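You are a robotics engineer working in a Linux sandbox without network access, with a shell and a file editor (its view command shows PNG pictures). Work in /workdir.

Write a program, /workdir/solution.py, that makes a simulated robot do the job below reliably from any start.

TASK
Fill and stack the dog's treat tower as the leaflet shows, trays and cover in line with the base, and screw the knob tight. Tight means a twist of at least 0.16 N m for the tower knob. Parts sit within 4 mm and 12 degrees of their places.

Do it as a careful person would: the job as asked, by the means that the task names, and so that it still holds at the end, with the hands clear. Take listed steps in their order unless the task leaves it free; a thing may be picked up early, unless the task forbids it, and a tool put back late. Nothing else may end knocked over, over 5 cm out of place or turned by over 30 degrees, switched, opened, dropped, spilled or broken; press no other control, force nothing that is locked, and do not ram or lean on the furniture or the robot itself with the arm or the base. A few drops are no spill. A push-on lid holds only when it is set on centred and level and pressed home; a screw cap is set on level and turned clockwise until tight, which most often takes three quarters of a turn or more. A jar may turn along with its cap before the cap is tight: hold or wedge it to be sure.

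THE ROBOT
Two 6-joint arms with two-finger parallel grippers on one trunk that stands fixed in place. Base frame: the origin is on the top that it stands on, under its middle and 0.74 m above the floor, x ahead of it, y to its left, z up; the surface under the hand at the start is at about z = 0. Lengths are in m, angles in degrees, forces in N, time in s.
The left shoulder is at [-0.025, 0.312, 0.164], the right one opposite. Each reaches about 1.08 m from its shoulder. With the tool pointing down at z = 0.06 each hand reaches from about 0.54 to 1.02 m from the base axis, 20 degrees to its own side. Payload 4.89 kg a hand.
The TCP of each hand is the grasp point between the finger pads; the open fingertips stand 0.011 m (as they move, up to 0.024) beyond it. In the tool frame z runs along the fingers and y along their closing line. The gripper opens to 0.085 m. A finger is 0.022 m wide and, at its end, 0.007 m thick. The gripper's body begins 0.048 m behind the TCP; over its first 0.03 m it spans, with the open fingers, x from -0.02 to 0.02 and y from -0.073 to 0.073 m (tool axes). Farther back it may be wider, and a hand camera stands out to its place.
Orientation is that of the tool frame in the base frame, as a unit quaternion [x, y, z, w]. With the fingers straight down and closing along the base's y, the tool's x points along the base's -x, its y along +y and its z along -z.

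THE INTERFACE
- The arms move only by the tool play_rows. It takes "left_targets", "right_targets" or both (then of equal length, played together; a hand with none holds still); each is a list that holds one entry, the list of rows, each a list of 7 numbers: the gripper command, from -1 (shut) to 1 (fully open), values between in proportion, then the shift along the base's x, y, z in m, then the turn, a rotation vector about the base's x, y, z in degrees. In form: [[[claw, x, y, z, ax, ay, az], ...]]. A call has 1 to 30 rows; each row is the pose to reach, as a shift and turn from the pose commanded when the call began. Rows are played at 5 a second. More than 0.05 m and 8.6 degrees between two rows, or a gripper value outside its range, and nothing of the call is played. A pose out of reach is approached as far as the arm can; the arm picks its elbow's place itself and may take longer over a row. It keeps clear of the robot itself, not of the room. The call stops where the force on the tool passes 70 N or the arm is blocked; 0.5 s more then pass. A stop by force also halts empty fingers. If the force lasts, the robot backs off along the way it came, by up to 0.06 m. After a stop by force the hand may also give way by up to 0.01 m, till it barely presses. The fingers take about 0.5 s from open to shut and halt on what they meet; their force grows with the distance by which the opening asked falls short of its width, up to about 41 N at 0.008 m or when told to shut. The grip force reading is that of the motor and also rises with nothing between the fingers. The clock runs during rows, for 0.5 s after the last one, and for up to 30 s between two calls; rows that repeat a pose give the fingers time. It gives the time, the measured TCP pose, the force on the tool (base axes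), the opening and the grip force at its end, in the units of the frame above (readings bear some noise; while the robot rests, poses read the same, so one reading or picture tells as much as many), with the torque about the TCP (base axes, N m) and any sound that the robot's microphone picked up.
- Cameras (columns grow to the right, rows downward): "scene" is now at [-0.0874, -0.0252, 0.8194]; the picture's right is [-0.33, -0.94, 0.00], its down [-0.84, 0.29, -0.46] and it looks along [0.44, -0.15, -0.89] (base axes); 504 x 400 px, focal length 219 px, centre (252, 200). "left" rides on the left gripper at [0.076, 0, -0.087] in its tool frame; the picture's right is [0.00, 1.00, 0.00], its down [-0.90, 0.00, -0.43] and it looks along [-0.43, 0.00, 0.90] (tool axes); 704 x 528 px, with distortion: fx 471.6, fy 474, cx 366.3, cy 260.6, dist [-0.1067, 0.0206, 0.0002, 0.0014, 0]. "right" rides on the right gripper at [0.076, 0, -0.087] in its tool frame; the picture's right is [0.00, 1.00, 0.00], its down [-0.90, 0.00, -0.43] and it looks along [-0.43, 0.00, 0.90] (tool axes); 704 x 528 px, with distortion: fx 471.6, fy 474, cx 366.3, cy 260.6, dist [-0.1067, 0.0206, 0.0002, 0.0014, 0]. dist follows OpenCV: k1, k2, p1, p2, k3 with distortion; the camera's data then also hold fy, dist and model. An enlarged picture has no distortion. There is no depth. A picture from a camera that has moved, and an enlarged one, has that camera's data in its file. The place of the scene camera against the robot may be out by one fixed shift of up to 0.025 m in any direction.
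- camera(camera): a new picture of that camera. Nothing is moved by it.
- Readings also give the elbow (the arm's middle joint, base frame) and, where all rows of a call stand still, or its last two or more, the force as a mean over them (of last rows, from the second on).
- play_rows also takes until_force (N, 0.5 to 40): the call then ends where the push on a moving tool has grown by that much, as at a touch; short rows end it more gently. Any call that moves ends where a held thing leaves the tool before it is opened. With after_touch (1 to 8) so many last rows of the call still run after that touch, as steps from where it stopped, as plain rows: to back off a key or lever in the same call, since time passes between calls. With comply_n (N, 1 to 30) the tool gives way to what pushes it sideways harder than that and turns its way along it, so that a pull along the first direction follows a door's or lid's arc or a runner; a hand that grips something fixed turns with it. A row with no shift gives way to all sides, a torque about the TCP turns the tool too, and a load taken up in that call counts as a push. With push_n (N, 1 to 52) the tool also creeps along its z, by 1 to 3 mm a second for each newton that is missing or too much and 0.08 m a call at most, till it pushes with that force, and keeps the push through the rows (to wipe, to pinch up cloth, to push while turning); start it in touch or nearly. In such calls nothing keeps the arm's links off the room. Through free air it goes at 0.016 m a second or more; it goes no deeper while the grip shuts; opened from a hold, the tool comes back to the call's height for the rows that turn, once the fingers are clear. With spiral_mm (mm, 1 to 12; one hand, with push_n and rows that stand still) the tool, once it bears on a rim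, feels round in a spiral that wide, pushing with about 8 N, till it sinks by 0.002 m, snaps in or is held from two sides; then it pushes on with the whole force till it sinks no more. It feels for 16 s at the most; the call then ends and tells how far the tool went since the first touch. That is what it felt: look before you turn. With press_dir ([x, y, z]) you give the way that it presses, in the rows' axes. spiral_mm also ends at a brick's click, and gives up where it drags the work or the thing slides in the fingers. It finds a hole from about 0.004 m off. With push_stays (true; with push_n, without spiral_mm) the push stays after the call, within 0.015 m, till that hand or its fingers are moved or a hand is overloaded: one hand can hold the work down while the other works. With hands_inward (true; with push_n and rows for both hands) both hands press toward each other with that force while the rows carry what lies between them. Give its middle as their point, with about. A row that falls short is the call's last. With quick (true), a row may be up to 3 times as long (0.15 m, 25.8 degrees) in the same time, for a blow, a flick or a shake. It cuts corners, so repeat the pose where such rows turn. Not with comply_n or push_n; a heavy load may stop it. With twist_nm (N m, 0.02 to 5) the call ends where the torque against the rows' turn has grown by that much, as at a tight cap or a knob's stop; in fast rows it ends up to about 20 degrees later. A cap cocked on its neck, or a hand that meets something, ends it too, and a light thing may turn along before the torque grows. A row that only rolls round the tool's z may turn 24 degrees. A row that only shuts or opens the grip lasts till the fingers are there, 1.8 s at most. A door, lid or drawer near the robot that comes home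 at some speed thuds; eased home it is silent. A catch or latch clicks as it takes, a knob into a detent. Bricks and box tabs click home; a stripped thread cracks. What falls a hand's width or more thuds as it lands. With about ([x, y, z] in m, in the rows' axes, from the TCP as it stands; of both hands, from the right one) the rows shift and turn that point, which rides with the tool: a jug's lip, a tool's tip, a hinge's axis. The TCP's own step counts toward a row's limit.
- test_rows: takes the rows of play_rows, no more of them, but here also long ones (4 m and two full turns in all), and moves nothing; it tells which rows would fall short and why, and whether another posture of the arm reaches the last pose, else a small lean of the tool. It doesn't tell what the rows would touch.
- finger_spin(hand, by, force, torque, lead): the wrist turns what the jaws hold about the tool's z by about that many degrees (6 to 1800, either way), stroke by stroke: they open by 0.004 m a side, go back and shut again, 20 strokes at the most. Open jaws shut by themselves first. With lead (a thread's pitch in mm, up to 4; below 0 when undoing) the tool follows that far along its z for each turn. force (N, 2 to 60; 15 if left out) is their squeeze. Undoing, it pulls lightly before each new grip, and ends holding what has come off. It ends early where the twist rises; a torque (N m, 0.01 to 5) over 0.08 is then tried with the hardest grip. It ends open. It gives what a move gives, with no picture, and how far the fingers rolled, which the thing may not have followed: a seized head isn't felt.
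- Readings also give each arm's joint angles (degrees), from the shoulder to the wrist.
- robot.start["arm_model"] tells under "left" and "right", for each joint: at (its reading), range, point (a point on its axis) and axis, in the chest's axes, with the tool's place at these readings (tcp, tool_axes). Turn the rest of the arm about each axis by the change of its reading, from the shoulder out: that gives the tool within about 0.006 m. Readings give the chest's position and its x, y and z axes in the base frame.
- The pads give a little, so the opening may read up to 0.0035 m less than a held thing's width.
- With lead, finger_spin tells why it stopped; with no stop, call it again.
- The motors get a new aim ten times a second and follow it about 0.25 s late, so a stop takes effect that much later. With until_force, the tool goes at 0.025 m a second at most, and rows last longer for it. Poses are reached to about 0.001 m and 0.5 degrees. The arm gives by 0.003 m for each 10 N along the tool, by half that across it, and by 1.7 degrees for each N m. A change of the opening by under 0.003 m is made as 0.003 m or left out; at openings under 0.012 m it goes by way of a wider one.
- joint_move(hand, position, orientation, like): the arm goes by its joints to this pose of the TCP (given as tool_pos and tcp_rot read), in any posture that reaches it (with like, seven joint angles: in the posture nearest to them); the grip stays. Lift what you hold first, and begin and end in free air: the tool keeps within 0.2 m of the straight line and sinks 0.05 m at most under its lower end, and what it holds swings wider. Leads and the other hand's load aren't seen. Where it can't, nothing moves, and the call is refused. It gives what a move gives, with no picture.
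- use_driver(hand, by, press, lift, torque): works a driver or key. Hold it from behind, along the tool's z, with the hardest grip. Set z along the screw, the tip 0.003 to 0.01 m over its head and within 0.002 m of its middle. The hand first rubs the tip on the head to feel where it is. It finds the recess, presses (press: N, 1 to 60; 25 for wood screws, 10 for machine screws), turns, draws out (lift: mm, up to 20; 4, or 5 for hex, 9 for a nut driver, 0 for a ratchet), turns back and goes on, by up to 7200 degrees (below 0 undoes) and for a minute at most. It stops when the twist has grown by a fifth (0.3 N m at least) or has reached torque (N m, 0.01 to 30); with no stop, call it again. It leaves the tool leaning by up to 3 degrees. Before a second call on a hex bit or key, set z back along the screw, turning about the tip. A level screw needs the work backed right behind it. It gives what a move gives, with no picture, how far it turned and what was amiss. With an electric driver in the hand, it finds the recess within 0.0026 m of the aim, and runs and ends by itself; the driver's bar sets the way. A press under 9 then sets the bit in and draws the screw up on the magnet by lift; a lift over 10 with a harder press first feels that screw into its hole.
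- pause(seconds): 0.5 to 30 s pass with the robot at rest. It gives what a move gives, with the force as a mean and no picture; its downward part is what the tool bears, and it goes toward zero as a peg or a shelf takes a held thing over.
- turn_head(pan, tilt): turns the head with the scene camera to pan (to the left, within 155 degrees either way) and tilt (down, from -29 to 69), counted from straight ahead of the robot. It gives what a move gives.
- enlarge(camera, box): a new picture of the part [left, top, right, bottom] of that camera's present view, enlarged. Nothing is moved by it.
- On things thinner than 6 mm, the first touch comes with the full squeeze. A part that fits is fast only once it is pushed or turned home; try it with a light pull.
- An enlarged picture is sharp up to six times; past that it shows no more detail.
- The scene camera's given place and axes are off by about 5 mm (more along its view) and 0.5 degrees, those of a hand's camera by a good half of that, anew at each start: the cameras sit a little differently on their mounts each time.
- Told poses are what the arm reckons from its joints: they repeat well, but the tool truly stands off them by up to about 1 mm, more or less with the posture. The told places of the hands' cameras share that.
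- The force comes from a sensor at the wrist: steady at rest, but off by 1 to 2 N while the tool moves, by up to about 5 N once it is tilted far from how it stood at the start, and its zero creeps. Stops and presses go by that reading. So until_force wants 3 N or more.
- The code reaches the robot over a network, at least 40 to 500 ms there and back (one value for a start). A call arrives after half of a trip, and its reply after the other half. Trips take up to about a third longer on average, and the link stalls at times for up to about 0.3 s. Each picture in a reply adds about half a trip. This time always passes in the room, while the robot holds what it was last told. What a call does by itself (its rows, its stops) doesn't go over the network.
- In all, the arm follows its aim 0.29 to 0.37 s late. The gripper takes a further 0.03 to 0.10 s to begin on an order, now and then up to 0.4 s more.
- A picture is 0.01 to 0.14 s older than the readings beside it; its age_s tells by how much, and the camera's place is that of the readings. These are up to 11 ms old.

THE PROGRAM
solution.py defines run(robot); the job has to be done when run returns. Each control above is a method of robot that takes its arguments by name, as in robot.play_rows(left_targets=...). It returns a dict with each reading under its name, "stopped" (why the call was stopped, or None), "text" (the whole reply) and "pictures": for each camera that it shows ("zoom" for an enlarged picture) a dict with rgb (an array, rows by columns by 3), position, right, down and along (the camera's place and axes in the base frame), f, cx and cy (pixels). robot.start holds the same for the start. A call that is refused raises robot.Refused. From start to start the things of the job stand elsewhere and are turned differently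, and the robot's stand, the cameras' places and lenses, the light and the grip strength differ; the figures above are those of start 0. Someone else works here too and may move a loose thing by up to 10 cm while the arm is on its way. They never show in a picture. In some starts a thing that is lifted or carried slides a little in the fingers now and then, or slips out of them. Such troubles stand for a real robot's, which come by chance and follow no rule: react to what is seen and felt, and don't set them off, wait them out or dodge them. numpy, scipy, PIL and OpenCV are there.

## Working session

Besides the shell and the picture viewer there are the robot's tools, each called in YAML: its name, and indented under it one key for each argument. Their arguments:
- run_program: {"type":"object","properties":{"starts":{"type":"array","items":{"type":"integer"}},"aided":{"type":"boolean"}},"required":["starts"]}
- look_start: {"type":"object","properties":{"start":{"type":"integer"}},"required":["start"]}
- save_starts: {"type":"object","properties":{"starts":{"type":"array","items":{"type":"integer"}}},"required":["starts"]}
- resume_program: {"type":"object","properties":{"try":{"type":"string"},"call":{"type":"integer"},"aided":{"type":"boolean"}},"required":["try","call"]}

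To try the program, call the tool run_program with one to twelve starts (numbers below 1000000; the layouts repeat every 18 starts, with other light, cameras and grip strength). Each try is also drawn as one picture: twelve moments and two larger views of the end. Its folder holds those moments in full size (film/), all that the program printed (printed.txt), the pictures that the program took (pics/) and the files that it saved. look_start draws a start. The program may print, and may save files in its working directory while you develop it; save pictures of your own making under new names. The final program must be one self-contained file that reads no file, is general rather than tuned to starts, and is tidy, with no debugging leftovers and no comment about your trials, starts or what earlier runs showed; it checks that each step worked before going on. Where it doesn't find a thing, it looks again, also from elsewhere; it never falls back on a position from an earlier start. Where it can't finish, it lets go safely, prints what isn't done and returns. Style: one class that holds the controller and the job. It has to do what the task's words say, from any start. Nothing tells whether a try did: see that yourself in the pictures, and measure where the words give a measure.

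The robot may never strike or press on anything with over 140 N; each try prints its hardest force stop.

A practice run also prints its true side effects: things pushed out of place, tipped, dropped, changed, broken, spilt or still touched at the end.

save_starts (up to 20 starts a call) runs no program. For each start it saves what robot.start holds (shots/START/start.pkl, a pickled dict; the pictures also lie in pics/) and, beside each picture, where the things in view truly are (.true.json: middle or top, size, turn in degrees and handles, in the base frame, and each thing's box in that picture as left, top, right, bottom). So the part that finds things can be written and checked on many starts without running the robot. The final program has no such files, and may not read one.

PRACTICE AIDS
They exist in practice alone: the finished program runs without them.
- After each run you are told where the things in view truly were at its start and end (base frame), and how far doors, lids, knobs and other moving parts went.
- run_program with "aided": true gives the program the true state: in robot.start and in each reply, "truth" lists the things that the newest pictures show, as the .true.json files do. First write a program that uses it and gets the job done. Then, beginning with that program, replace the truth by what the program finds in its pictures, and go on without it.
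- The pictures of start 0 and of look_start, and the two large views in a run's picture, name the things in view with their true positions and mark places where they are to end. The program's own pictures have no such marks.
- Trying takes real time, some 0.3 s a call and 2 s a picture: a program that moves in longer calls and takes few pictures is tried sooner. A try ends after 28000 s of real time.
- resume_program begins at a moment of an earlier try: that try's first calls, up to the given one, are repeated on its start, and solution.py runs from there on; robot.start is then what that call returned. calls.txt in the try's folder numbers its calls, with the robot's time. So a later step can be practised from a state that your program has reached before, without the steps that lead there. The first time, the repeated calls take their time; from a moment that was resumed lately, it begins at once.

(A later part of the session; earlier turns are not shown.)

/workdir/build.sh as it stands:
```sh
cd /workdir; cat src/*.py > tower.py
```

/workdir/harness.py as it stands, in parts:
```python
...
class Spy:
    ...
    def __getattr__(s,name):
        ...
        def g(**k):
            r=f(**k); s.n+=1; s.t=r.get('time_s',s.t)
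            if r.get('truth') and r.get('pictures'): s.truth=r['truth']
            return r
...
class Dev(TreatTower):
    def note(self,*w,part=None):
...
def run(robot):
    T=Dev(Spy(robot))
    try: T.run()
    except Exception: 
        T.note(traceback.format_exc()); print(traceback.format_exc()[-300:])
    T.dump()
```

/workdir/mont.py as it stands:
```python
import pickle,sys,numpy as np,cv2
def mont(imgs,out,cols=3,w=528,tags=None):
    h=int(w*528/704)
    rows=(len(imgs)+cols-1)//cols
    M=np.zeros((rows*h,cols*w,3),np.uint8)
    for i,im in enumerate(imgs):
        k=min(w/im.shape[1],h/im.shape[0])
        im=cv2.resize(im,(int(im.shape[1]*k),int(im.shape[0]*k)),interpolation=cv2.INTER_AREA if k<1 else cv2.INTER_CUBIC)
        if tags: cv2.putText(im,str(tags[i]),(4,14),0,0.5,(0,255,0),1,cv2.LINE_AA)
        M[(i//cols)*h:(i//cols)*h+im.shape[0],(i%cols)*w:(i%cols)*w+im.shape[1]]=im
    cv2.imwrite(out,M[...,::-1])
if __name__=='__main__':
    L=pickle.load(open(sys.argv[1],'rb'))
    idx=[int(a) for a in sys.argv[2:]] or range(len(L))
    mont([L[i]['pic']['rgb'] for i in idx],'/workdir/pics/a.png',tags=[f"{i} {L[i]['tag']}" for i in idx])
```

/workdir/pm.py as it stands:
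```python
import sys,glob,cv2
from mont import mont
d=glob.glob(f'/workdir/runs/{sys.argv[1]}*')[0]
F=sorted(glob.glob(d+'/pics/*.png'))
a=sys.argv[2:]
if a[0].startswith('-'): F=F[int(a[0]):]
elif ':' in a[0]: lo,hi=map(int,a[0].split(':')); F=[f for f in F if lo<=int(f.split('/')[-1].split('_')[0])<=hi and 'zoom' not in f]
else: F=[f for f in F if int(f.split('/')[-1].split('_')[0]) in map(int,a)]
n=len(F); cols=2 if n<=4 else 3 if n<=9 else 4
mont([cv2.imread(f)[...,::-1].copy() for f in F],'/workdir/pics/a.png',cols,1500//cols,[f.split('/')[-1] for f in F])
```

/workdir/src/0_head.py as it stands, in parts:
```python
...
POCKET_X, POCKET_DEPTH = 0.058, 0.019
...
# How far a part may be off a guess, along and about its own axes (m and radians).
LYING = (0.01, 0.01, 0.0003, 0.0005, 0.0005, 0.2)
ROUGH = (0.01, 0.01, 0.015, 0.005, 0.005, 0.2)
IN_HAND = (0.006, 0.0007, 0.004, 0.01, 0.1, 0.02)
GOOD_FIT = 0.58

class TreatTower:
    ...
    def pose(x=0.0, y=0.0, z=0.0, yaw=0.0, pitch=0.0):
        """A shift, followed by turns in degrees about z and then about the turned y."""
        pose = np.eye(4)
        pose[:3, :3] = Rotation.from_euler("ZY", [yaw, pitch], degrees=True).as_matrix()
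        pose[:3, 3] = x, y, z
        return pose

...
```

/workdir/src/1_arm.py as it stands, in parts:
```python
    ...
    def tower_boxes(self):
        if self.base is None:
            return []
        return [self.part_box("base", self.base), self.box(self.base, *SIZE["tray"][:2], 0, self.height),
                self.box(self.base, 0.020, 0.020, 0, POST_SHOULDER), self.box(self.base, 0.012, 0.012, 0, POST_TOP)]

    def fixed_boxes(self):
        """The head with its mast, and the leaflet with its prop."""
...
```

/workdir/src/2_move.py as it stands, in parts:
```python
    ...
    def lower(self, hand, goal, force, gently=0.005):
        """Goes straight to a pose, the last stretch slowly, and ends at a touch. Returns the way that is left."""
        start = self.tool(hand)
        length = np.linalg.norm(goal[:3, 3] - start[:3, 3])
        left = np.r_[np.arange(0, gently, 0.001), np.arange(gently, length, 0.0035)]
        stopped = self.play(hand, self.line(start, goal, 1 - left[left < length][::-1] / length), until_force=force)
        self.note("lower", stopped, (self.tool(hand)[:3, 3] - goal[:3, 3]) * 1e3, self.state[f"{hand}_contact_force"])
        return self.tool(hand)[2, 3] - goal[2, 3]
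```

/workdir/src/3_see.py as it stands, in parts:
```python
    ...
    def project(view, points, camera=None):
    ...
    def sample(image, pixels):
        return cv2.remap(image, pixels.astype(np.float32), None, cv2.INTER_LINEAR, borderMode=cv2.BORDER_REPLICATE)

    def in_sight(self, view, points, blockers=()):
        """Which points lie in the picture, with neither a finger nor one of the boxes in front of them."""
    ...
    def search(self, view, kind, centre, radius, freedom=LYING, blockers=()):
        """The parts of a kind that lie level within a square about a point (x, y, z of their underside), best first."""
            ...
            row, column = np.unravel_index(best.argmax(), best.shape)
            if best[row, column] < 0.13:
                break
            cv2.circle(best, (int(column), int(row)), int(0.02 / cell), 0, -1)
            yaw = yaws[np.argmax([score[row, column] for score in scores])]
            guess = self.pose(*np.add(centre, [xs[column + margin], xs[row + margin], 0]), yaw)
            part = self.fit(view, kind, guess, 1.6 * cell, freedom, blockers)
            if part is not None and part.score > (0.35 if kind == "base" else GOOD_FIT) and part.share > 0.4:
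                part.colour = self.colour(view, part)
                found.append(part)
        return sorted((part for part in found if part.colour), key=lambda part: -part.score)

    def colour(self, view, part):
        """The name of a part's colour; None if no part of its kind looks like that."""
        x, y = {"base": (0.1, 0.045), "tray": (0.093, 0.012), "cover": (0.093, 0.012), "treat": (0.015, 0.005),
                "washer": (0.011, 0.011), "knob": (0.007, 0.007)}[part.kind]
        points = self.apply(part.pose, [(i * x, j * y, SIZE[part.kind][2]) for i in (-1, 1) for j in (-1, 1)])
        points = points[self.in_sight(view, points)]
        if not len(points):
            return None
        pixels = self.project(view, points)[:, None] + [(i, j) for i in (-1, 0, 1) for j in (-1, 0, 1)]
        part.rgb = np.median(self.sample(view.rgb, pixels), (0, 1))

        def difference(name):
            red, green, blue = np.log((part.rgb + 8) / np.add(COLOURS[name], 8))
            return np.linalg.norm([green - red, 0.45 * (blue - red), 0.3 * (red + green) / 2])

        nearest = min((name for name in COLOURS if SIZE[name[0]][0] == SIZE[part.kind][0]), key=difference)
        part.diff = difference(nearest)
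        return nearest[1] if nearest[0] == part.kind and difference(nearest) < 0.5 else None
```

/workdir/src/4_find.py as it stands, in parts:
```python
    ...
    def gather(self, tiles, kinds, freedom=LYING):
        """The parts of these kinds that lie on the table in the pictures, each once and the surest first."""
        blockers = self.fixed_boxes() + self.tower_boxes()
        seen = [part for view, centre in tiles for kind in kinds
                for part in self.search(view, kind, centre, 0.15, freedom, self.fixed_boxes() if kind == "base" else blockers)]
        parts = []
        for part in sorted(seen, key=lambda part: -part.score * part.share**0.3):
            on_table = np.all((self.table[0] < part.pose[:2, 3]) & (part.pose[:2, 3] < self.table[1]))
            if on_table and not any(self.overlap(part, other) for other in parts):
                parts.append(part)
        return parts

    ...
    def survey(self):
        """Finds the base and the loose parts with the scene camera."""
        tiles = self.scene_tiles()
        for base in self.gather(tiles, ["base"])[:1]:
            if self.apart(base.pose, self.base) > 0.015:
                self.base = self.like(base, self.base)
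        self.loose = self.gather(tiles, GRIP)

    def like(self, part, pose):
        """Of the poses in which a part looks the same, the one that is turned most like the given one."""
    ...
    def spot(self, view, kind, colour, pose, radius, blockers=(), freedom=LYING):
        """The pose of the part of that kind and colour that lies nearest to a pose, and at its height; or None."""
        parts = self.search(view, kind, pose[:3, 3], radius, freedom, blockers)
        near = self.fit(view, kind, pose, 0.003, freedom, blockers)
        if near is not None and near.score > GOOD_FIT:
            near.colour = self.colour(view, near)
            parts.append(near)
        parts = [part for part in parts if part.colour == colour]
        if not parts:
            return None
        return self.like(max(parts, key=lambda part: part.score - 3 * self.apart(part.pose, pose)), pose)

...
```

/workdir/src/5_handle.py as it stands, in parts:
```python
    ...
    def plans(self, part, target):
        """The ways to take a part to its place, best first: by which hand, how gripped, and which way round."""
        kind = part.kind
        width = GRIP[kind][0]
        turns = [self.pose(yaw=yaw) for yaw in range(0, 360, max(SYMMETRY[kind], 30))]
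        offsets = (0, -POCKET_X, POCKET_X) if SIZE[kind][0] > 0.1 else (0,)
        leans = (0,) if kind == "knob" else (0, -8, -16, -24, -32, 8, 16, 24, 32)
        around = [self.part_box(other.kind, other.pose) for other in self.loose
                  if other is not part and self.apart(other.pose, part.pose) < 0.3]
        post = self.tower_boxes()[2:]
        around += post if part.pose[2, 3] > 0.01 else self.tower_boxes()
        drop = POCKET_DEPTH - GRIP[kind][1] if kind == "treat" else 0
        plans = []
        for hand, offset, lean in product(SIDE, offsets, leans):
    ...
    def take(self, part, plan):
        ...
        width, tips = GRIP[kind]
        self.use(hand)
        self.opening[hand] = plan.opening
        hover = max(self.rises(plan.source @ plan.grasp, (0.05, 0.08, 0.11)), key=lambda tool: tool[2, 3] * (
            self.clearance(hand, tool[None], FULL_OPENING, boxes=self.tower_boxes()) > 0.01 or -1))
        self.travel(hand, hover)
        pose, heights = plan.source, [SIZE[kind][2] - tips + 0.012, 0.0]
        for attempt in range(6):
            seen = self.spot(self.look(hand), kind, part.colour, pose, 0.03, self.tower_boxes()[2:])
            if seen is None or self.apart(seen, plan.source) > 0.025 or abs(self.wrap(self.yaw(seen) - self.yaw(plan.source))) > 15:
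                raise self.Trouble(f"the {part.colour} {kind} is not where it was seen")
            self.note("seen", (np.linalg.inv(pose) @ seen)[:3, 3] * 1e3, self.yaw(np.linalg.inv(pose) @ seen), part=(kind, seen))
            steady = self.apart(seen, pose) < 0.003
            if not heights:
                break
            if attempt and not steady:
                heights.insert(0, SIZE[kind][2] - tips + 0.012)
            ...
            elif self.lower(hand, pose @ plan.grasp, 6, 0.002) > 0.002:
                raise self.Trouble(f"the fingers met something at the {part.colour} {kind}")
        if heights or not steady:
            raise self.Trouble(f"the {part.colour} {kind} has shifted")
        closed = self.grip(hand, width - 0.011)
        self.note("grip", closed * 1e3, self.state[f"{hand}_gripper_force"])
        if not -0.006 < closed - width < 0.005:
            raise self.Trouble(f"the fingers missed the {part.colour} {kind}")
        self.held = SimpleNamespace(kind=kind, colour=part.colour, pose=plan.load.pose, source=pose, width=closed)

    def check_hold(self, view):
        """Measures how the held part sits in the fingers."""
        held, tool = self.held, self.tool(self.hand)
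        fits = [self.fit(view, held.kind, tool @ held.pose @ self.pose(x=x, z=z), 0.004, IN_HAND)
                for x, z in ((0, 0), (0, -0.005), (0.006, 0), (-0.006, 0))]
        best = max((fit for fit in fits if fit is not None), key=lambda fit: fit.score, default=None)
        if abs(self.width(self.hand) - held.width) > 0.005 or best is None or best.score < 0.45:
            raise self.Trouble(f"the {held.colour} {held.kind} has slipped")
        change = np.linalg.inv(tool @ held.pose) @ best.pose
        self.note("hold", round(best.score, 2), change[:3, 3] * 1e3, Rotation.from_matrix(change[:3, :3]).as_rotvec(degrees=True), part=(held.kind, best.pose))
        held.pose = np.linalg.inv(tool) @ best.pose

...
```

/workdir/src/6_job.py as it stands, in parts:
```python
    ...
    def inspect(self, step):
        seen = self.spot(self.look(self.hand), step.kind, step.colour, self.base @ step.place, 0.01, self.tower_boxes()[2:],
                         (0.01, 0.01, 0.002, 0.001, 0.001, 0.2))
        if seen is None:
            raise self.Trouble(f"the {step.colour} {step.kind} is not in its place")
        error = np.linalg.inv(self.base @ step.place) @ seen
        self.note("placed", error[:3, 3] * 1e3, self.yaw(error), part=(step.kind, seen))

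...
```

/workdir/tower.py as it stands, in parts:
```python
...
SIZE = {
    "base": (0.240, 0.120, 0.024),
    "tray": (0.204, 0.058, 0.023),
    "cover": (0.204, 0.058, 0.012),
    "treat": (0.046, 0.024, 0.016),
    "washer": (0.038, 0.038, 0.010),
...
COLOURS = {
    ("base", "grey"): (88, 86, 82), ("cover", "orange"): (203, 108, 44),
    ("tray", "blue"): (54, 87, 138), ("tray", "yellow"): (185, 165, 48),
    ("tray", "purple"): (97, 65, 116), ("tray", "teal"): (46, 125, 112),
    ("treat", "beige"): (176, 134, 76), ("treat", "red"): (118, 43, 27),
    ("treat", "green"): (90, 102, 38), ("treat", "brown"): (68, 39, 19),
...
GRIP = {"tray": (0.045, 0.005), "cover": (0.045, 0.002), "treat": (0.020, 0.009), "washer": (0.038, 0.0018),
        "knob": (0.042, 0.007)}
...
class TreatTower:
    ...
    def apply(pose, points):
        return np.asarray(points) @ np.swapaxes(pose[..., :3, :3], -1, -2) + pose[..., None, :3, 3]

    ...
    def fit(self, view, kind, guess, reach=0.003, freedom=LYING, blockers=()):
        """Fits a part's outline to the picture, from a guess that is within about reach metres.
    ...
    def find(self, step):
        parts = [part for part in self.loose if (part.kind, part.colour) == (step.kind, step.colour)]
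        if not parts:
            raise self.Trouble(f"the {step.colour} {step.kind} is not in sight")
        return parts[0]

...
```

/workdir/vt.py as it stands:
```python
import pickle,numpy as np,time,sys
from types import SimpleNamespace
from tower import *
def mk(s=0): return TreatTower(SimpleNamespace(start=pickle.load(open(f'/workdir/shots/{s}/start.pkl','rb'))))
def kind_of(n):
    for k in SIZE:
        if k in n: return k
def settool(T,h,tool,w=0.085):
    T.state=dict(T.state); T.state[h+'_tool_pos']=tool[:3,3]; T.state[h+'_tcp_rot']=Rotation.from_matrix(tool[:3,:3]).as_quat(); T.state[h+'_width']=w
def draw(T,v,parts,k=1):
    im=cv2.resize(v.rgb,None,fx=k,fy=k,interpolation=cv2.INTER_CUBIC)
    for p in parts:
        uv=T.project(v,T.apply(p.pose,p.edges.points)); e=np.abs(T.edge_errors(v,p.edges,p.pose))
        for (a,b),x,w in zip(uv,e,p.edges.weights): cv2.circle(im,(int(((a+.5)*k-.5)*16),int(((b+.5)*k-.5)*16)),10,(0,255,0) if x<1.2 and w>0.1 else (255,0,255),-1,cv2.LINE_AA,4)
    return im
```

View /workdir/pics/a.png

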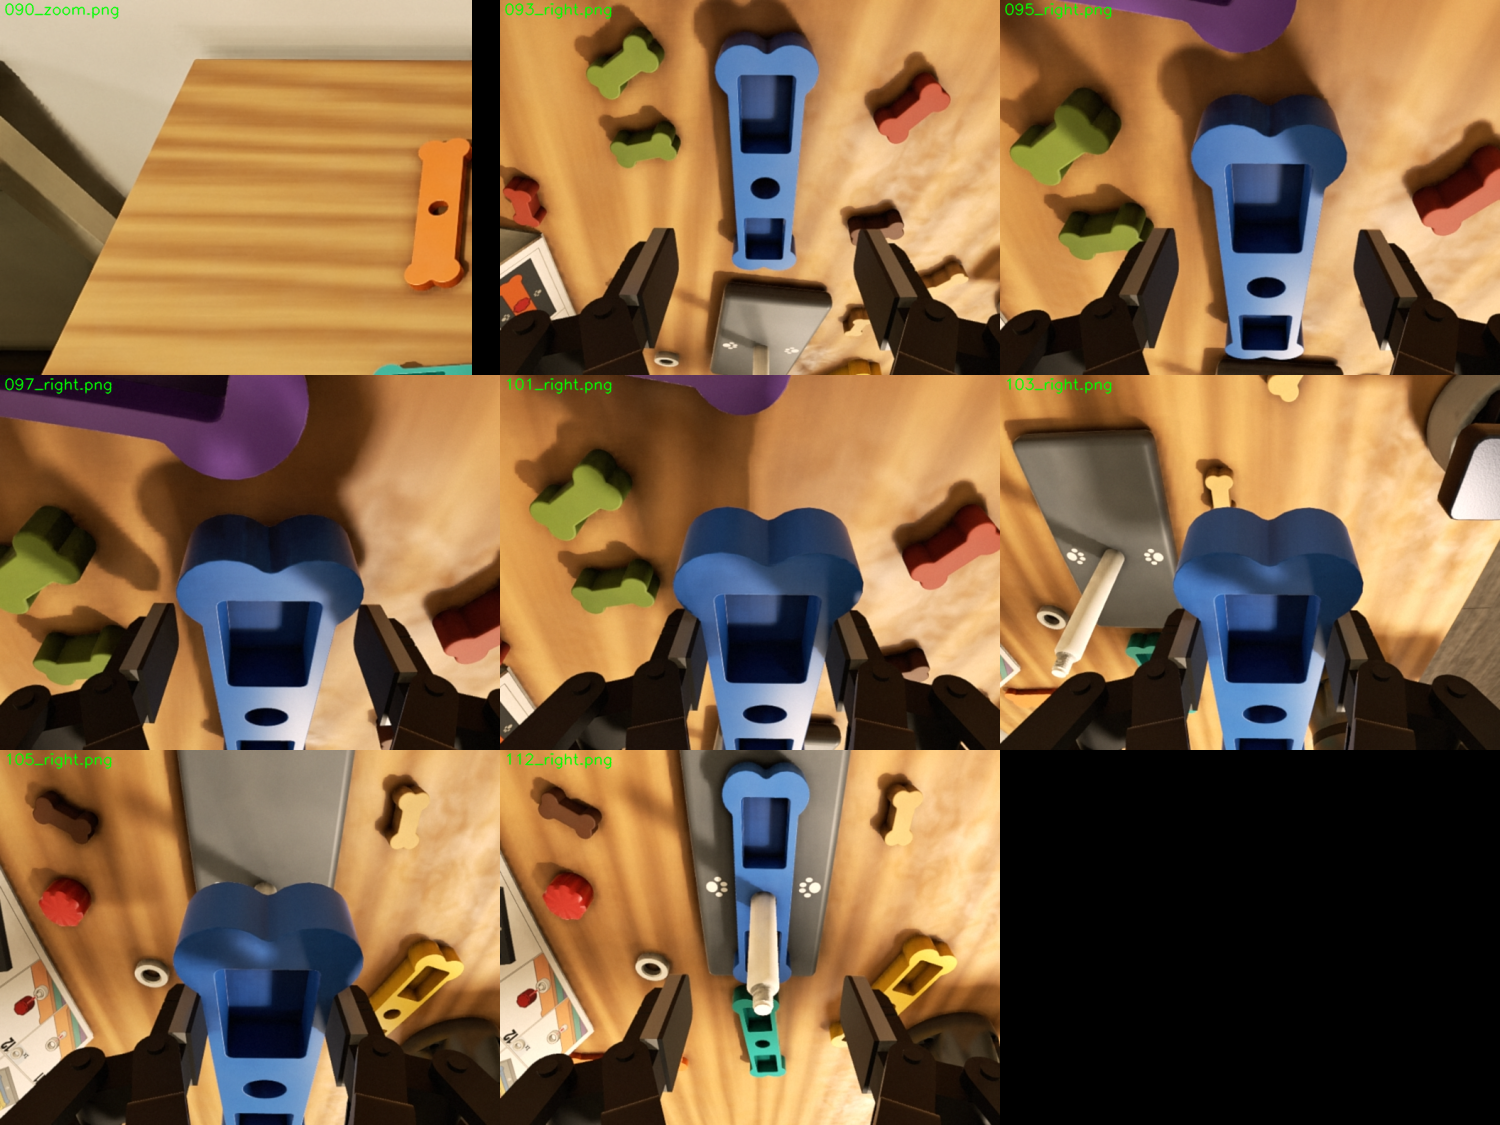

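```bash
cd /workdir && tail -8 runs/012_start7/calls.txt | cut -c1-250; python3 - <<'E'
s=open('src/3_see.py').read()
s=s.replace('''                part.colour = self.colour(view, part)
                found.append(part)
        return sorted((part for part in found if part.colour), key=lambda part: -part.score)
''','''                found.append(part)
        return found
''')
i=s.index("    def colour(self, view, part):")
s=s[:i]+'''    def colours(self, view, part, blockers):
        """How unlike a part is to each colour that parts of its size have. Hue counts most, as gloss leaves it alone."""
        def traits(rgb):
            red, green, blue = rgb
            tint = np.array([red - green, (red + green - 2 * blue) / np.sqrt(3)])
            strength = np.linalg.norm(tint) + 0.12 * max(rgb)
            return np.array([*tint / (strength + 0.1 * max(rgb)), 0.2 * np.log(strength + 4), 0.2 * np.log(max(rgb) + 8)])

        x, y = {"base": (0.1, 0.045), "tray": (0.093, 0.012), "cover": (0.093, 0.012), "treat": (0.015, 0.005),
                "washer": (0.011, 0.011), "knob": (0.007, 0.007)}[part.kind]
        points = self.apply(part.pose, [(i * x, j * y, SIZE[part.kind][2]) for i in (-1, 1) for j in (-1, 1)])
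        seen = self.in_sight(view, points, blockers)
        pixels = self.project(view, points[seen] if seen.any() else points)[:, None] + list(product((-1, 0, 1), repeat=2))
        part.rgb = np.median(self.sample(view.rgb, pixels), (0, 1))
        return {name: np.linalg.norm(traits(part.rgb) - traits(rgb))
                for name, rgb in COLOURS.items() if SIZE[name[0]][0] == SIZE[part.kind][0]}

'''
open('src/3_see.py','w').write(s)
s=open('src/4_find.py').read()
s=s.replace('''        blockers = self.fixed_boxes() + self.tower_boxes()
        seen = [part for view, centre in tiles for kind in kinds
                for part in self.search(view, kind, centre, 0.15, freedom, self.fixed_boxes() if kind == "base" else blockers)]
        parts = []
''','''        seen, parts = [], []
        for (view, centre), kind in product(tiles, kinds):
            blockers = self.fixed_boxes() + ([] if kind == "base" else self.tower_boxes())
            for part in self.search(view, kind, centre, 0.15, freedom, blockers):
                unlike = self.colours(view, part, blockers)
                name = min(unlike, key=unlike.get)
                if name[0] == kind and unlike[name] < 0.4:
                    part.colour, part.diff = name[1], unlike[name]
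                    seen.append(part)
''')
s=s.replace('''            near.colour = self.colour(view, near)
            parts.append(near)
        parts = [part for part in parts if part.colour == colour]
''','''            parts.append(near)
        unlikes = [self.colours(view, part, blockers) for part in parts]
        parts = [part for part, unlike in zip(parts, unlikes) if unlike[kind, colour] < min(0.35, *unlike.values()) + 0.2]
''')
s=s.replace('''        self.loose = self.gather(tiles, GRIP)
''','''        self.loose = self.gather(tiles, GRIP)
        for p in self.loose: self.note("  loose", p.kind, p.colour, round(p.score, 2), round(p.share, 2), round(p.diff, 2), p.rgb, part=(p.kind, p.pose))
''')
open('src/4_find.py','w').write(s)
s=open('src/2_move.py').read()
s=s.replace('self.note("lower", stopped,','self.note("lower", stopped, self.state["text"][:self.state["text"].find("time_s")].strip()[:150],')
open('src/2_move.py','w').write(s)
s=open('harness.py').read()
s=s.replace("if r.get('truth') and r.get('pictures'): s.truth=r['truth']","if r.get('truth') and r.get('pictures') and 'zoom' not in r['pictures']: s.truth=r['truth']")
s=s.replace("print(traceback.format_exc()[-300:])","print(traceback.format_exc().splitlines()[-1])")
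open('harness.py','w').write(s)
E
sh build.sh; cp harness.py solution.py
```

```text
89 178.5 s play_rows
90 178.5 s camera
91 179.9 s play_rows
92 186.6 s play_rows
93 190.5 s play_rows
94 192.4 s play_rows
95 195.1 s play_rows
96 195.2 s camera
```

run_program:
  starts: [7]
  aided: true

```text
start 7: the program ran to its end; ended at 254 s after 136 calls; force stops 0; side effects: treat beige is still touched; picture: runs/013_start7/film.png
truly, at the start (base frame, m): tower base middle [0.333, 0.122, 0.077], turned -92.0 degrees; blue swing tray middle [0.371, -0.152, 0.012], turned -82.0 degrees; beige bone treat middle [0.222, 0.065, 0.008], turned -90.0 degrees; beige bone treat middle [0.161, -0.039, 0.008], turned -121.0 degrees; yellow swing tray middle [0.183, 0.301, 0.012], turned 68.0 degrees; red bone treat middle [0.286, -0.222, 0.008], turned -121.0 degrees; red bone treat middle [0.572, -0.09, 0.008], turned 85.0 degrees; purple swing tray middle [0.486, -0.308, 0.012], turned -3.0 degrees; green bone treat middle [0.459, -0.166, 0.008], turned 21.0 degrees; green bone treat middle [0.468, -0.225, 0.008], turned -140.0 degrees; teal swing tray middle [0.339, 0.38, 0.012], turned -85.0 degrees; brown bone treat middle [0.266, -0.108, 0.008], turned 24.0 degrees; brown bone treat middle [0.492, 0.056, 0.008], turned -36.0 degrees; orange tower cover middle [0.566, 0.47, 0.006], turned -172.0 degrees; thick washer middle [0.465, 0.242, 0.005], turned -180.0 degrees; tower knob middle [0.522, 0.135, 0.014], turned -68.0 degrees
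truly, at the end (base frame, m): tower base middle [0.333, 0.122, 0.077], turned -92.0 degrees; blue swing tray middle [0.334, 0.122, 0.036], turned -92.0 degrees; beige bone treat middle [0.336, 0.188, 0.055], turned -91.0 degrees; beige bone treat middle [0.332, 0.061, 0.036], turned 90.0 degrees; yellow swing tray middle [0.183, 0.301, 0.012], turned 68.0 degrees; red bone treat middle [0.572, -0.09, 0.008], turned 85.0 degrees; green bone treat middle [0.459, -0.166, 0.008], turned 21.0 degrees; teal swing tray middle [0.339, 0.38, 0.012], turned -85.0 degrees; brown bone treat middle [0.266, -0.108, 0.008], turned 24.0 degrees; brown bone treat middle [0.492, 0.056, 0.008], turned -36.0 degrees; orange tower cover middle [0.566, 0.47, 0.006], turned -172.0 degrees; thick washer middle [0.465, 0.242, 0.005], turned -180.0 degrees; tower knob middle [0.522, 0.135, 0.014], turned -68.0 degrees; leaflet middle [0.678, 0.167, 0.133], turned -92.0 degrees
tower.TreatTower.Trouble: the beige treat didn't go into its pocket
```

```bash
cd /workdir && cut -c1-200 runs/013_start7/log.txt | grep -v '^ ' | sed -n '4,60p'; python3 pm.py 013 -12
```

```text
77 124s   loose tray yellow 0.99 1.00 0.08 [227. 188.  47.] | err [ 1.5 -0.8 -0.4] -0.1
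77 124s   loose cover orange 0.99 1.00 0.08 [236.  140.   52.5] | err [1.7 1.9 0. ] 0.3
77 124s   loose tray teal 0.98 1.00 0.12 [ 64.5 155.  127. ] | err [ 1.1  0.2 -0.4] -0.5
77 124s   loose washer white 0.96 1.00 0.15 [204.  187.5 154.5] | err [1.4 0.6 0. ] 0.4
77 124s   loose tray purple 0.97 0.93 0.17 [126.5  76.5 135.5] | err [-0.8  2.5 -0.6] 0.3
77 124s   loose treat beige 0.94 1.00 0.10 [222.5 183.  101. ] | err [ 0.7 -0.3  0. ] 0.4
77 124s   loose treat green 0.94 1.00 0.11 [121.5 129.5  41.5] | err [-1.1  2.3 -0. ] -0.3
77 124s   loose treat beige 0.93 1.00 0.09 [216.  176.   94.5] | err [ 0.7 -0.4  0. ] 0.2
77 124s   loose treat red 0.91 1.00 0.10 [169.  59.  33.] | err [ 0.3  1.9 -0. ] -0.1
77 124s   loose tray blue 0.89 1.00 0.05 [ 73.  112.5 166.5] | err [ 0.4  1.3 -0.6] 0.2
77 124s   loose treat green 0.89 1.00 0.09 [113.5 121.5  40. ] | err [-0.5  1.5 -0. ] -0.2
77 124s   loose treat brown 0.88 1.00 0.11 [104.   58.5  30. ] | err [ 0.7  0.9 -0. ] 0.3
77 124s   loose treat red 0.87 1.00 0.10 [165.  57.  31.] | err [-1.2  1.7 -0. ] 0.0
77 124s   loose knob red 0.86 1.00 0.06 [185.   45.5  30. ] | err [-0.6  0.3  0. ] -0.3
77 124s   loose treat brown 0.85 1.00 0.10 [98. 54. 27.] | err [-0.2  0.5 -0. ] 0.0
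77 124s   loose cover orange 0.61 1.00 0.18 [211.  160.5  84. ] | err [ 11.2 250.2   0. ] 80.9
77 124s plan blue tray ('right', -0.058, -16.0, 0.02, 0.016)
79 162s seen [-1.4 -0.4  0.2] 0.06 | err [ 0.9 -0.1 -0.4] 0.2
81 164s seen [ 0.1 -0.2  0.2] -0.03 | err [ 1.1  0.1 -0.2] 0.2
82 167s lower None  [ 0.2 -0.1 -0.2] [-0.3, 0.0, 1.1]
83 167s seen [-0.2  0.3 -0.1] -0.07 | err [ 0.9 -0.2 -0.4] 0.1
84 169s grip 45.20 38.00
86 171s hold 0.89 [-1.7 -0.3  0.1] [-0.3  0.   0.4] | err [ 0.6 -0.1  0.6] -0.3
88 176s base [-0.   0.2 -0.1] -0.03 | err [ 1.2  0.  -0.6] 0.4
90 179s hold 0.85 [ 0.4  0.5 -0.4] [-0.  -0.1 -0. ] | err [ 0.6  0.4 -0.1] -0.5
93 191s lower None  [ 0.5 -0.   1.7] [-0.3, 0.5, 2.2]
96 196s placed [-0.6 -0.1  0.8] -0.05 | err [ 0.3 -0.6  0.3] 0.4
96 196s plan beige treat ('right', 0.0, 24.0, 0.02, 0.016)
98 199s seen [-0.5  0.3  0.1] -0.05 | err [ 0.2 -0.6  0.1] 0.3
100 201s seen [0.  0.1 0.1] -0.27 | err [ 0.1 -0.6  0.2] 0.0
101 204s lower None  [-0.2  0.3 -0. ] [-0.9, -1.3, 0.1]
102 204s seen [-0.3 -0.1 -0.1] -0.12 | err [ 0.1 -0.9  0.1] -0.1
103 206s grip 21.50 37.80
105 207s hold 0.88 [ 0.6 -0.3 -3.4] [ 0.  -4.1 -0.2] | err [ 1.2  0.6 -3.6] 0.1
108 216s base [ 0.3 -0.   0.2] -0.03 | err [ 1.3  0.3 -0.3] 0.4
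110 218s hold 0.65 [0.7 0.6 1.2] [-0.  -1.9 -1.1] | err [ 0.3 -0.6 -2.6] -0.8
113 221s hold 0.59 [-0.1  0.4  0.3] [-0.   0.6  0.1] | err [ 1.  -0.5 -1.5] -0.6
113 221s tray 0.90 [-0.7 -0.1  0.1] | err [ 0.3 -0.4 -0.4] 0.3
115 225s lower None  [-0.2 -0.6  0.1] [0.5, 0.7, 0.3]
118 229s placed [-2.9  0.3  3.3] 1.24 | err [0.2 0.4 3.3] -0.4
118 229s plan beige treat ('right', 0.0, -16.0, 0.015, 0.016)
120 232s seen [-0.4 -0.1  0. ] -0.10 | err [ 0.5 -0.   0. ] 0.1
122 234s seen [-0.4 -0.1  0. ] 0.16 | err [0.5 0.4 0. ] 0.3
123 237s lower None  [-0.2 -0.6 -0.5] [-1.1, -1.1, -0.4]
124 237s seen [ 0.1 -0.2  0.1] 0.18 | err [0.3 0.3 0.1] 0.5
125 238s grip 21.50 37.70
127 240s hold 0.77 [ 4.9  0.4 -2.9] [-0.1 -1.8 -0.5] | err [ 0.8 -3.4 -2.8] 0.0
129 244s base [-0.3  0.  -0.1] 0.06 | err [ 1.2  0.  -0.6] 0.5
131 246s hold 0.73 [ 0.3  0.1 -0.1] [-0.  -0.5 -0. ] | err [ 0.9 -4.2 -4. ] 0.3
134 250s hold 0.84 [ 4.1 -0.1 -2.8] [ 0.1  0.7 -0.3] | err [ 0.8 -8.  -6.7] -0.6
134 250s tray 0.77 [-0.6 -0.2  0.3] | err [ 0.4 -0.6 -0.2] 0.3
136 253s lower stopped in row 7 (right hand): the force on the tool changed by as much as was asked; the commanded pose now lies on the row's line, as far along as the tool got  [0.8 0.4 6.9] [-1.7, -
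136 253s Traceback (most recent call last):
tower.TreatTower.Trouble: the beige treat didn't go into its pocket
```

View /workdir/pics/a.png

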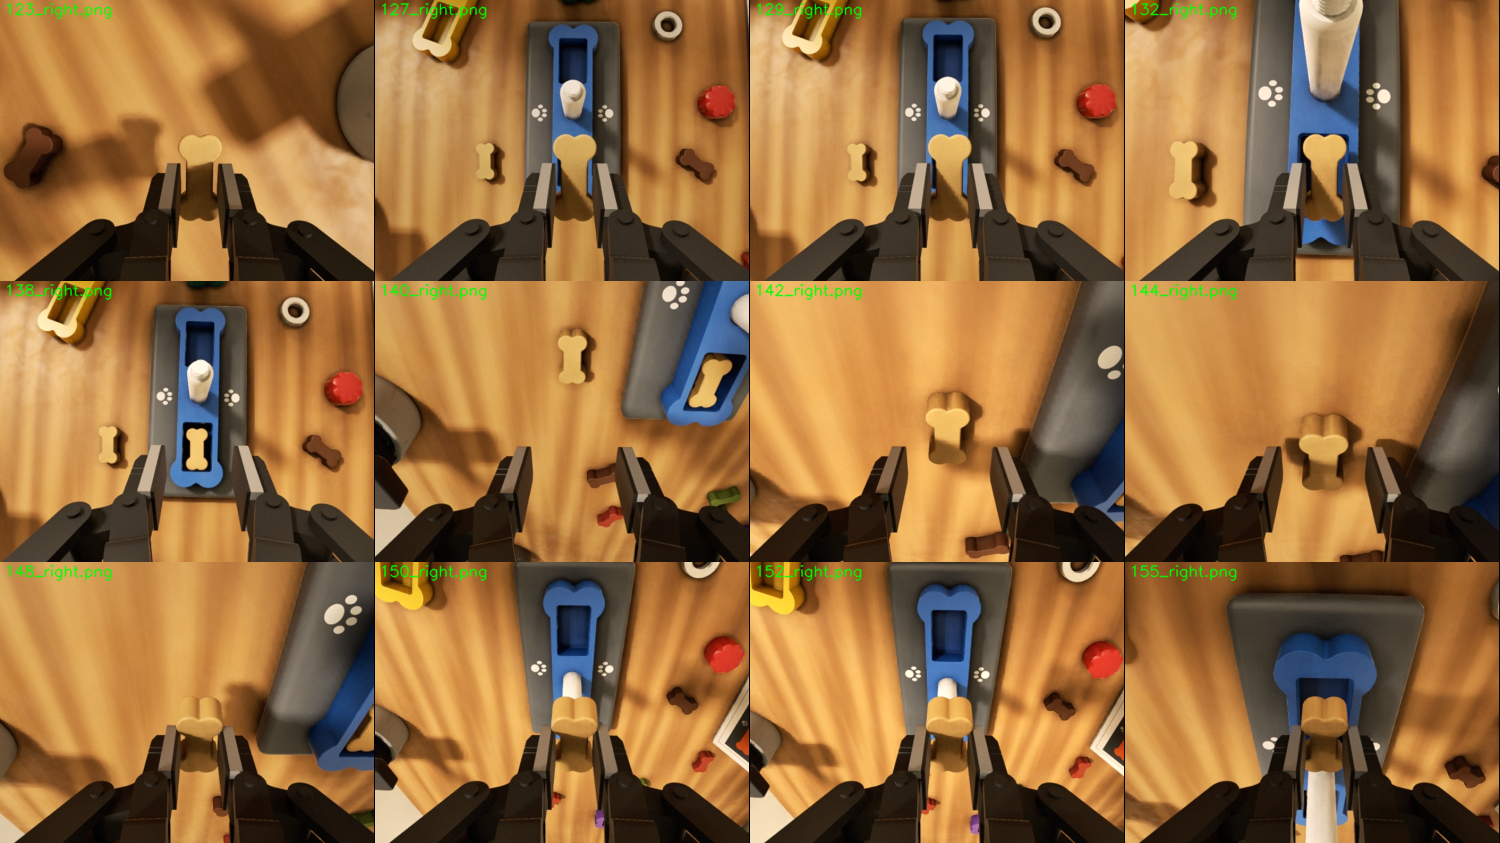

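```bash
cd /workdir && python3 - <<'E'
s=open('src/0_head.py').read()
s=s.replace("IN_HAND = (0.006, 0.0007, 0.004, 0.01, 0.1, 0.02)\n","""IN_HAND = (0.006, 0.0007, 0.004, 0.005, 0.1, 0.02)
WEDGED = (0.0001, 0.0007, 0.004, 0.002, 0.005, 0.02)
""")
open('src/0_head.py','w').write(s)
s=open('src/5_handle.py').read()
s=s.replace('''        fits = [self.fit(view, held.kind, tool @ held.pose @ self.pose(x=x, z=z), 0.004, IN_HAND)
                for x, z in ((0, 0), (0, -0.005), (0.006, 0), (-0.006, 0))]
''','''        fits = [self.fit(view, held.kind, tool @ held.taken @ self.pose(z=z), 0.003, WEDGED if held.kind == "treat" else IN_HAND)
                for z in (0, -0.005, -0.01)]
''')
s=s.replace("change = np.linalg.inv(tool @ held.pose) @ best.pose","change = np.linalg.inv(tool @ held.taken) @ best.pose")
s=s.replace("pose=plan.load.pose, source=pose","pose=plan.load.pose, taken=plan.load.pose, source=pose")
s=s.replace("(0, -POCKET_X, POCKET_X)","(0, -0.056, 0.056)")
open('src/5_handle.py','w').write(s)
s=open('src/6_job.py').read()
s=s.replace('''self.tower_boxes()[2:],
                         (0.01, 0.01, 0.002, 0.001, 0.001, 0.2))''','''self.tower_boxes()[2:])''')
open('src/6_job.py','w').write(s)
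s=open('src/2_move.py').read()
s=s.replace('stopped, self.state["text"][:self.state["text"].find("time_s")].strip()[:150],','(stopped or "")[:18],')
open('src/2_move.py','w').write(s)
s=open('src/0_head.py').read()
s=s.replace("LYING = (0.01, 0.01, 0.0003,","LYING = (0.01, 0.01, 0.0001,")
open('src/0_head.py','w').write(s)
E
sh build.sh
```

```text
(no output)
```

run_program:
  starts: [7]
  aided: true

```text
start 7: the program ran to its end; ended at 270 s after 149 calls; force stops 0; side effects: tower yellow is still touched; picture: runs/014_start7/film.png
truly, at the start (base frame, m): tower base middle [0.333, 0.122, 0.077], turned -92.0 degrees; blue swing tray middle [0.371, -0.152, 0.012], turned -82.0 degrees; beige bone treat middle [0.222, 0.065, 0.008], turned -90.0 degrees; beige bone treat middle [0.161, -0.039, 0.008], turned -121.0 degrees; yellow swing tray middle [0.183, 0.301, 0.012], turned 68.0 degrees; red bone treat middle [0.286, -0.222, 0.008], turned -121.0 degrees; red bone treat middle [0.572, -0.09, 0.008], turned 85.0 degrees; purple swing tray middle [0.486, -0.308, 0.012], turned -3.0 degrees; green bone treat middle [0.459, -0.166, 0.008], turned 21.0 degrees; green bone treat middle [0.468, -0.225, 0.008], turned -140.0 degrees; teal swing tray middle [0.339, 0.38, 0.012], turned -85.0 degrees; brown bone treat middle [0.266, -0.108, 0.008], turned 24.0 degrees; brown bone treat middle [0.492, 0.056, 0.008], turned -36.0 degrees; orange tower cover middle [0.566, 0.47, 0.006], turned -172.0 degrees; thick washer middle [0.465, 0.242, 0.005], turned -180.0 degrees; tower knob middle [0.522, 0.135, 0.014], turned -68.0 degrees
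truly, at the end (base frame, m): tower base middle [0.333, 0.122, 0.077], turned -92.0 degrees; blue swing tray middle [0.334, 0.122, 0.036], turned -92.0 degrees; beige bone treat middle [0.334, 0.064, 0.036], turned -90.0 degrees; beige bone treat middle [0.336, 0.182, 0.036], turned -92.0 degrees; yellow swing tray middle [0.335, 0.172, 0.19], turned 88.0 degrees; red bone treat middle [0.286, -0.222, 0.008], turned -121.0 degrees; purple swing tray middle [0.486, -0.308, 0.012], turned -3.0 degrees; green bone treat middle [0.459, -0.166, 0.008], turned 21.0 degrees; green bone treat middle [0.468, -0.225, 0.008], turned -140.0 degrees; teal swing tray middle [0.339, 0.38, 0.012], turned -85.0 degrees; brown bone treat middle [0.266, -0.108, 0.008], turned 24.0 degrees; brown bone treat middle [0.492, 0.056, 0.008], turned -36.0 degrees; orange tower cover middle [0.566, 0.47, 0.006], turned -172.0 degrees; thick washer middle [0.465, 0.242, 0.005], turned -180.0 degrees; tower knob middle [0.522, 0.135, 0.014], turned -68.0 degrees; leaflet middle [0.678, 0.167, 0.133], turned -92.0 degrees
tower.TreatTower.Trouble: the tower is not where it was seen
```

```bash
cd /workdir && cut -c1-150 runs/014_start7/log.txt | grep -v '^ ' | tail -20; python3 pm.py 014 -4
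```

```text
122 231s lower  [-0.3 -0.1 -0.2] [-0.6, -1.4, -0.3]
123 231s seen [-0.1  0.1  0. ] -0.27 | err [ 0.2 -0.5  0. ] -0.1
124 232s grip 21.50 37.70
126 234s hold 0.86 [ 0.1 -0.4 -1.4] [ 0.   0.1 -0.3] | err [ 0.4  0.3 -1.4] -0.0
128 238s base [-0.1 -0.4  0. ] -0.01 | err [ 1.7 -0.1 -0.5] 0.4
130 240s hold 0.67 [-0.  -0.5 -1.4] [ 0.  -0.1 -0.1] | err [ 0.6  0.6 -1.4] 0.5
133 244s hold 0.57 [-0.  -0.1 -2. ] [-0.  -0.1 -0.4] | err [ 0.9  0.2 -2.1] 0.2
133 244s tray 0.83 [-0.5  0.2  0. ] | err [ 0.6 -0.6 -0.5] 0.3
135 248s lower  [ 0.4  0.1 -0.5] [-1.0, -1.7, -0.1]
138 252s placed [ 1.7 -0.8  0. ] -0.28 | err [ 1.2 -0.5  0. ] 0.1
138 252s plan yellow tray ('right', -0.056, -16.0, 0.02, 0.016)
140 255s seen [-0.2  0.5  0. ] -0.13 | err [ 0.7 -0.5 -0.5] -0.3
142 258s seen [0.1 0.2 0.1] 0.00 | err [ 0.6 -0.3 -0.4] -0.3
143 261s lower  [ 0.1  0.4 -0.1] [0.2, -0.1, 0.0]
144 261s seen [ 0.1 -0.1  0.1] 0.02 | err [ 0.7 -0.2 -0.3] -0.3
145 263s grip 45.20 38.10
147 265s hold 0.84 [ 0.5 -0.1 -0.4] [ 0.1 -0.   0.3] | err [ 0.9  0.5 -0.5] -0.2
149 270s Traceback (most recent call last):
tower.TreatTower.Trouble: the tower is not where it was seen
```

View /workdir/pics/a.png

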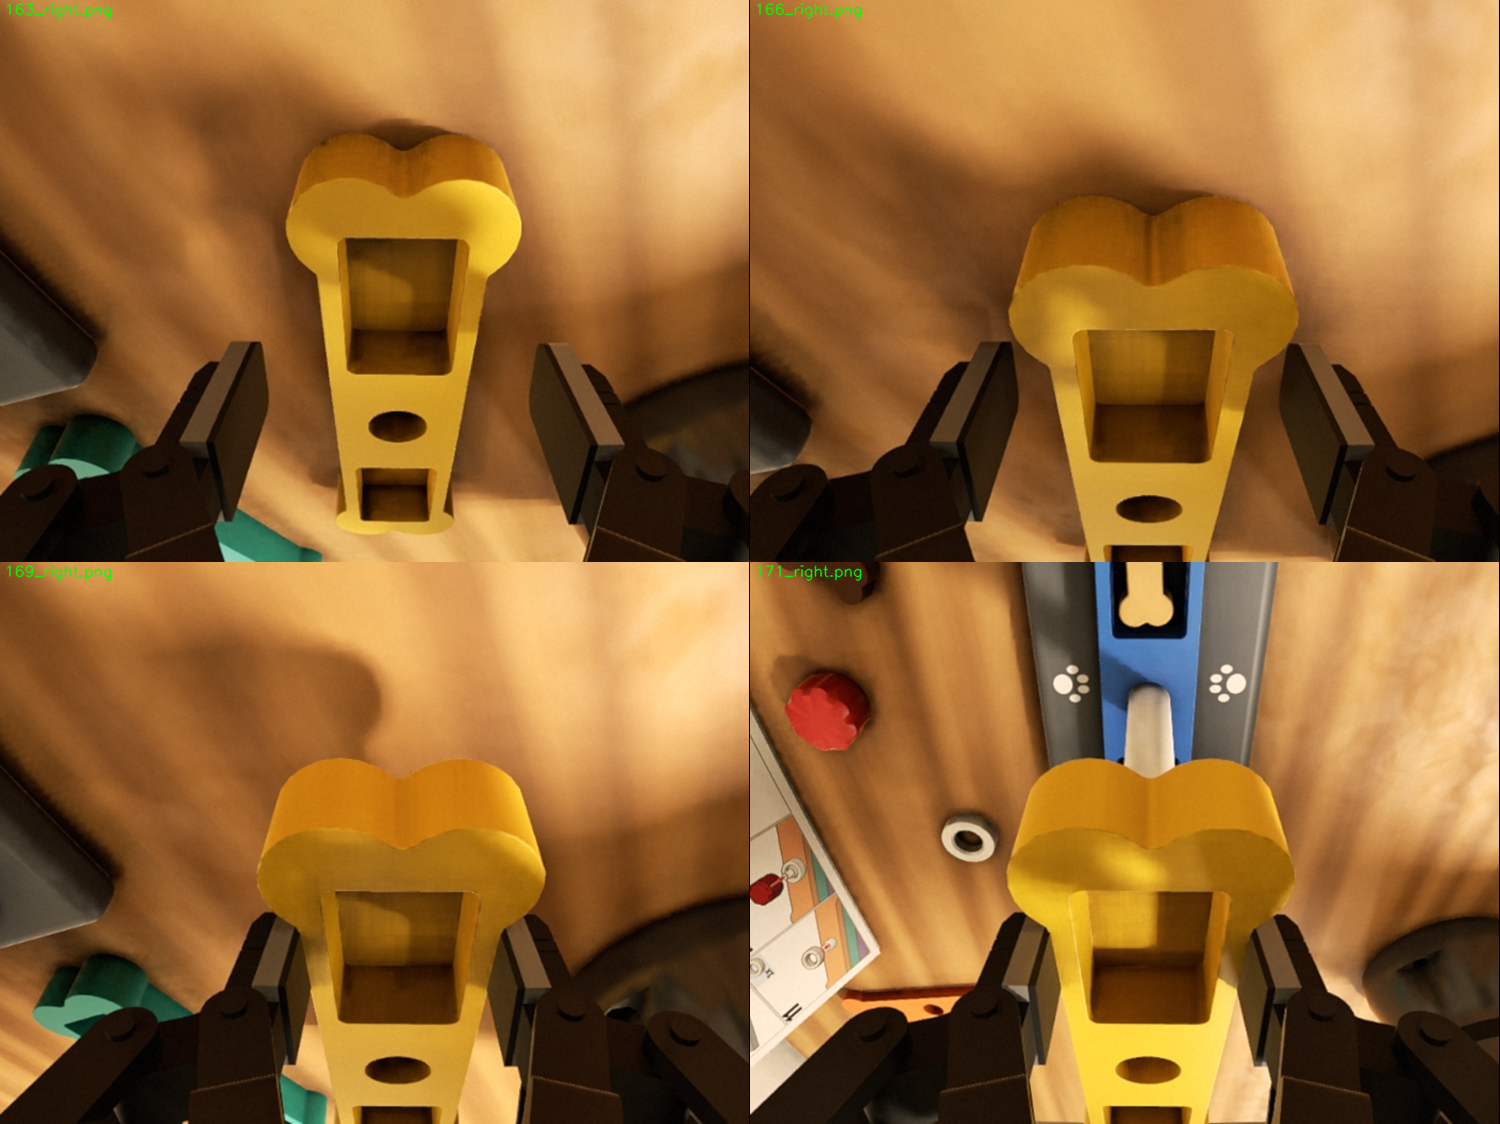

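```bash
cd /workdir && python3 - <<'E'
s=open('src/3_see.py').read()
s=s.replace('''        x, y = {"base": (0.1, 0.045), "tray": (0.093, 0.012), "cover": (0.093, 0.012), "treat": (0.015, 0.005),
                "washer": (0.011, 0.011), "knob": (0.007, 0.007)}[part.kind]
        points = self.apply(part.pose, [(i * x, j * y, SIZE[part.kind][2]) for i in (-1, 1) for j in (-1, 1)])
''','''        spots = {"base": ((0.02, 0.05), (0.06, 0.05), (0.1, 0.05)), "treat": ((0.015, 0.005), (0.005, 0.002)),
                 "washer": ((0.011, 0.011),), "knob": ((0.007, 0.007),)}.get(part.kind, ((0.093, 0.012), (0.02, 0.014)))
        points = self.apply(part.pose, [(i * x, j * y, SIZE[part.kind][2]) for x, y in spots for i in (-1, 1) for j in (-1, 1)])
''')
open('src/3_see.py','w').write(s)
E
sh build.sh; cat > rv.py <<'E'
from vt import *
import glob,json
from mont import mont
def load(run):
    d=glob.glob(f'/workdir/runs/{run}*')[0]; D=pickle.load(open(d+'/dev.pkl','rb'))
    T=mk(0); vars(T).update(D['me'])
    F=[f for f in sorted(glob.glob(d+'/pics/*.png'),key=lambda f:int(f.split('/')[-1].split('_')[0])) if 'zoom' not in f and '/000_' not in f]
    J=[(f,np.array(json.load(open(f[:-3]+'json'))['position'])) for f in F]
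    i=0
    for s in D['shots']:
        while np.linalg.norm(J[i][1]-s['told'][:3,3])>2e-4 or s['camera'] not in J[i][0]: i+=1
        s['file']=J[i][0]; i=min(i+1,len(J)-1)
    return T,D['shots']
def view(T,s):
    rgb=cv2.imread(s['file'])[...,::-1].copy(); m=s['matrix']; t=s['told']
    v=T.view(dict(rgb=rgb,right=t[:3,0],down=t[:3,1],along=t[:3,2],position=t[:3,3],f=m[0,0],fy=m[1,1],cx=m[0,2],cy=m[1,2],dist=s['dist']),'scene')
    v.pose=s['pose']; v.fingers=s['fingers']; T.base=s['base']; T.height=s['height']
    return v
def crop(T,v,p,k=4,w=130,h=100):
    u,c=T.project(v,T.apply(p.pose,[(0,0,SIZE[p.kind][2]/2)]))[0].astype(int); im=draw(T,v,[p],k)
    return im[max(0,k*(c-h)):k*(c+h),max(0,k*(u-w)):k*(u+w)]
E
cat > h1.py <<'E'
from rv import *
T,S=load('014'); ims=[];tags=[]
for s in S:
    if s['held'] and s['held']['kind']=='treat':
        v=view(T,s); P=s['tool']@s['held']['taken']
        p=T.fit(v,'treat',P,0.003,WEDGED); q=T.fit(v,'treat',P,0.001,[1e-6]*6)
        ims.append(crop(T,v,p,3,110,110)); tags.append('%d %.2f z%.1f'%(s['n'],p.score,(p.pose[2,3]-P[2,3])*1e3))
mont(ims,'pics/a.png',4,500,tags)
E
python3 h1.py
```

```text
(no output)
```

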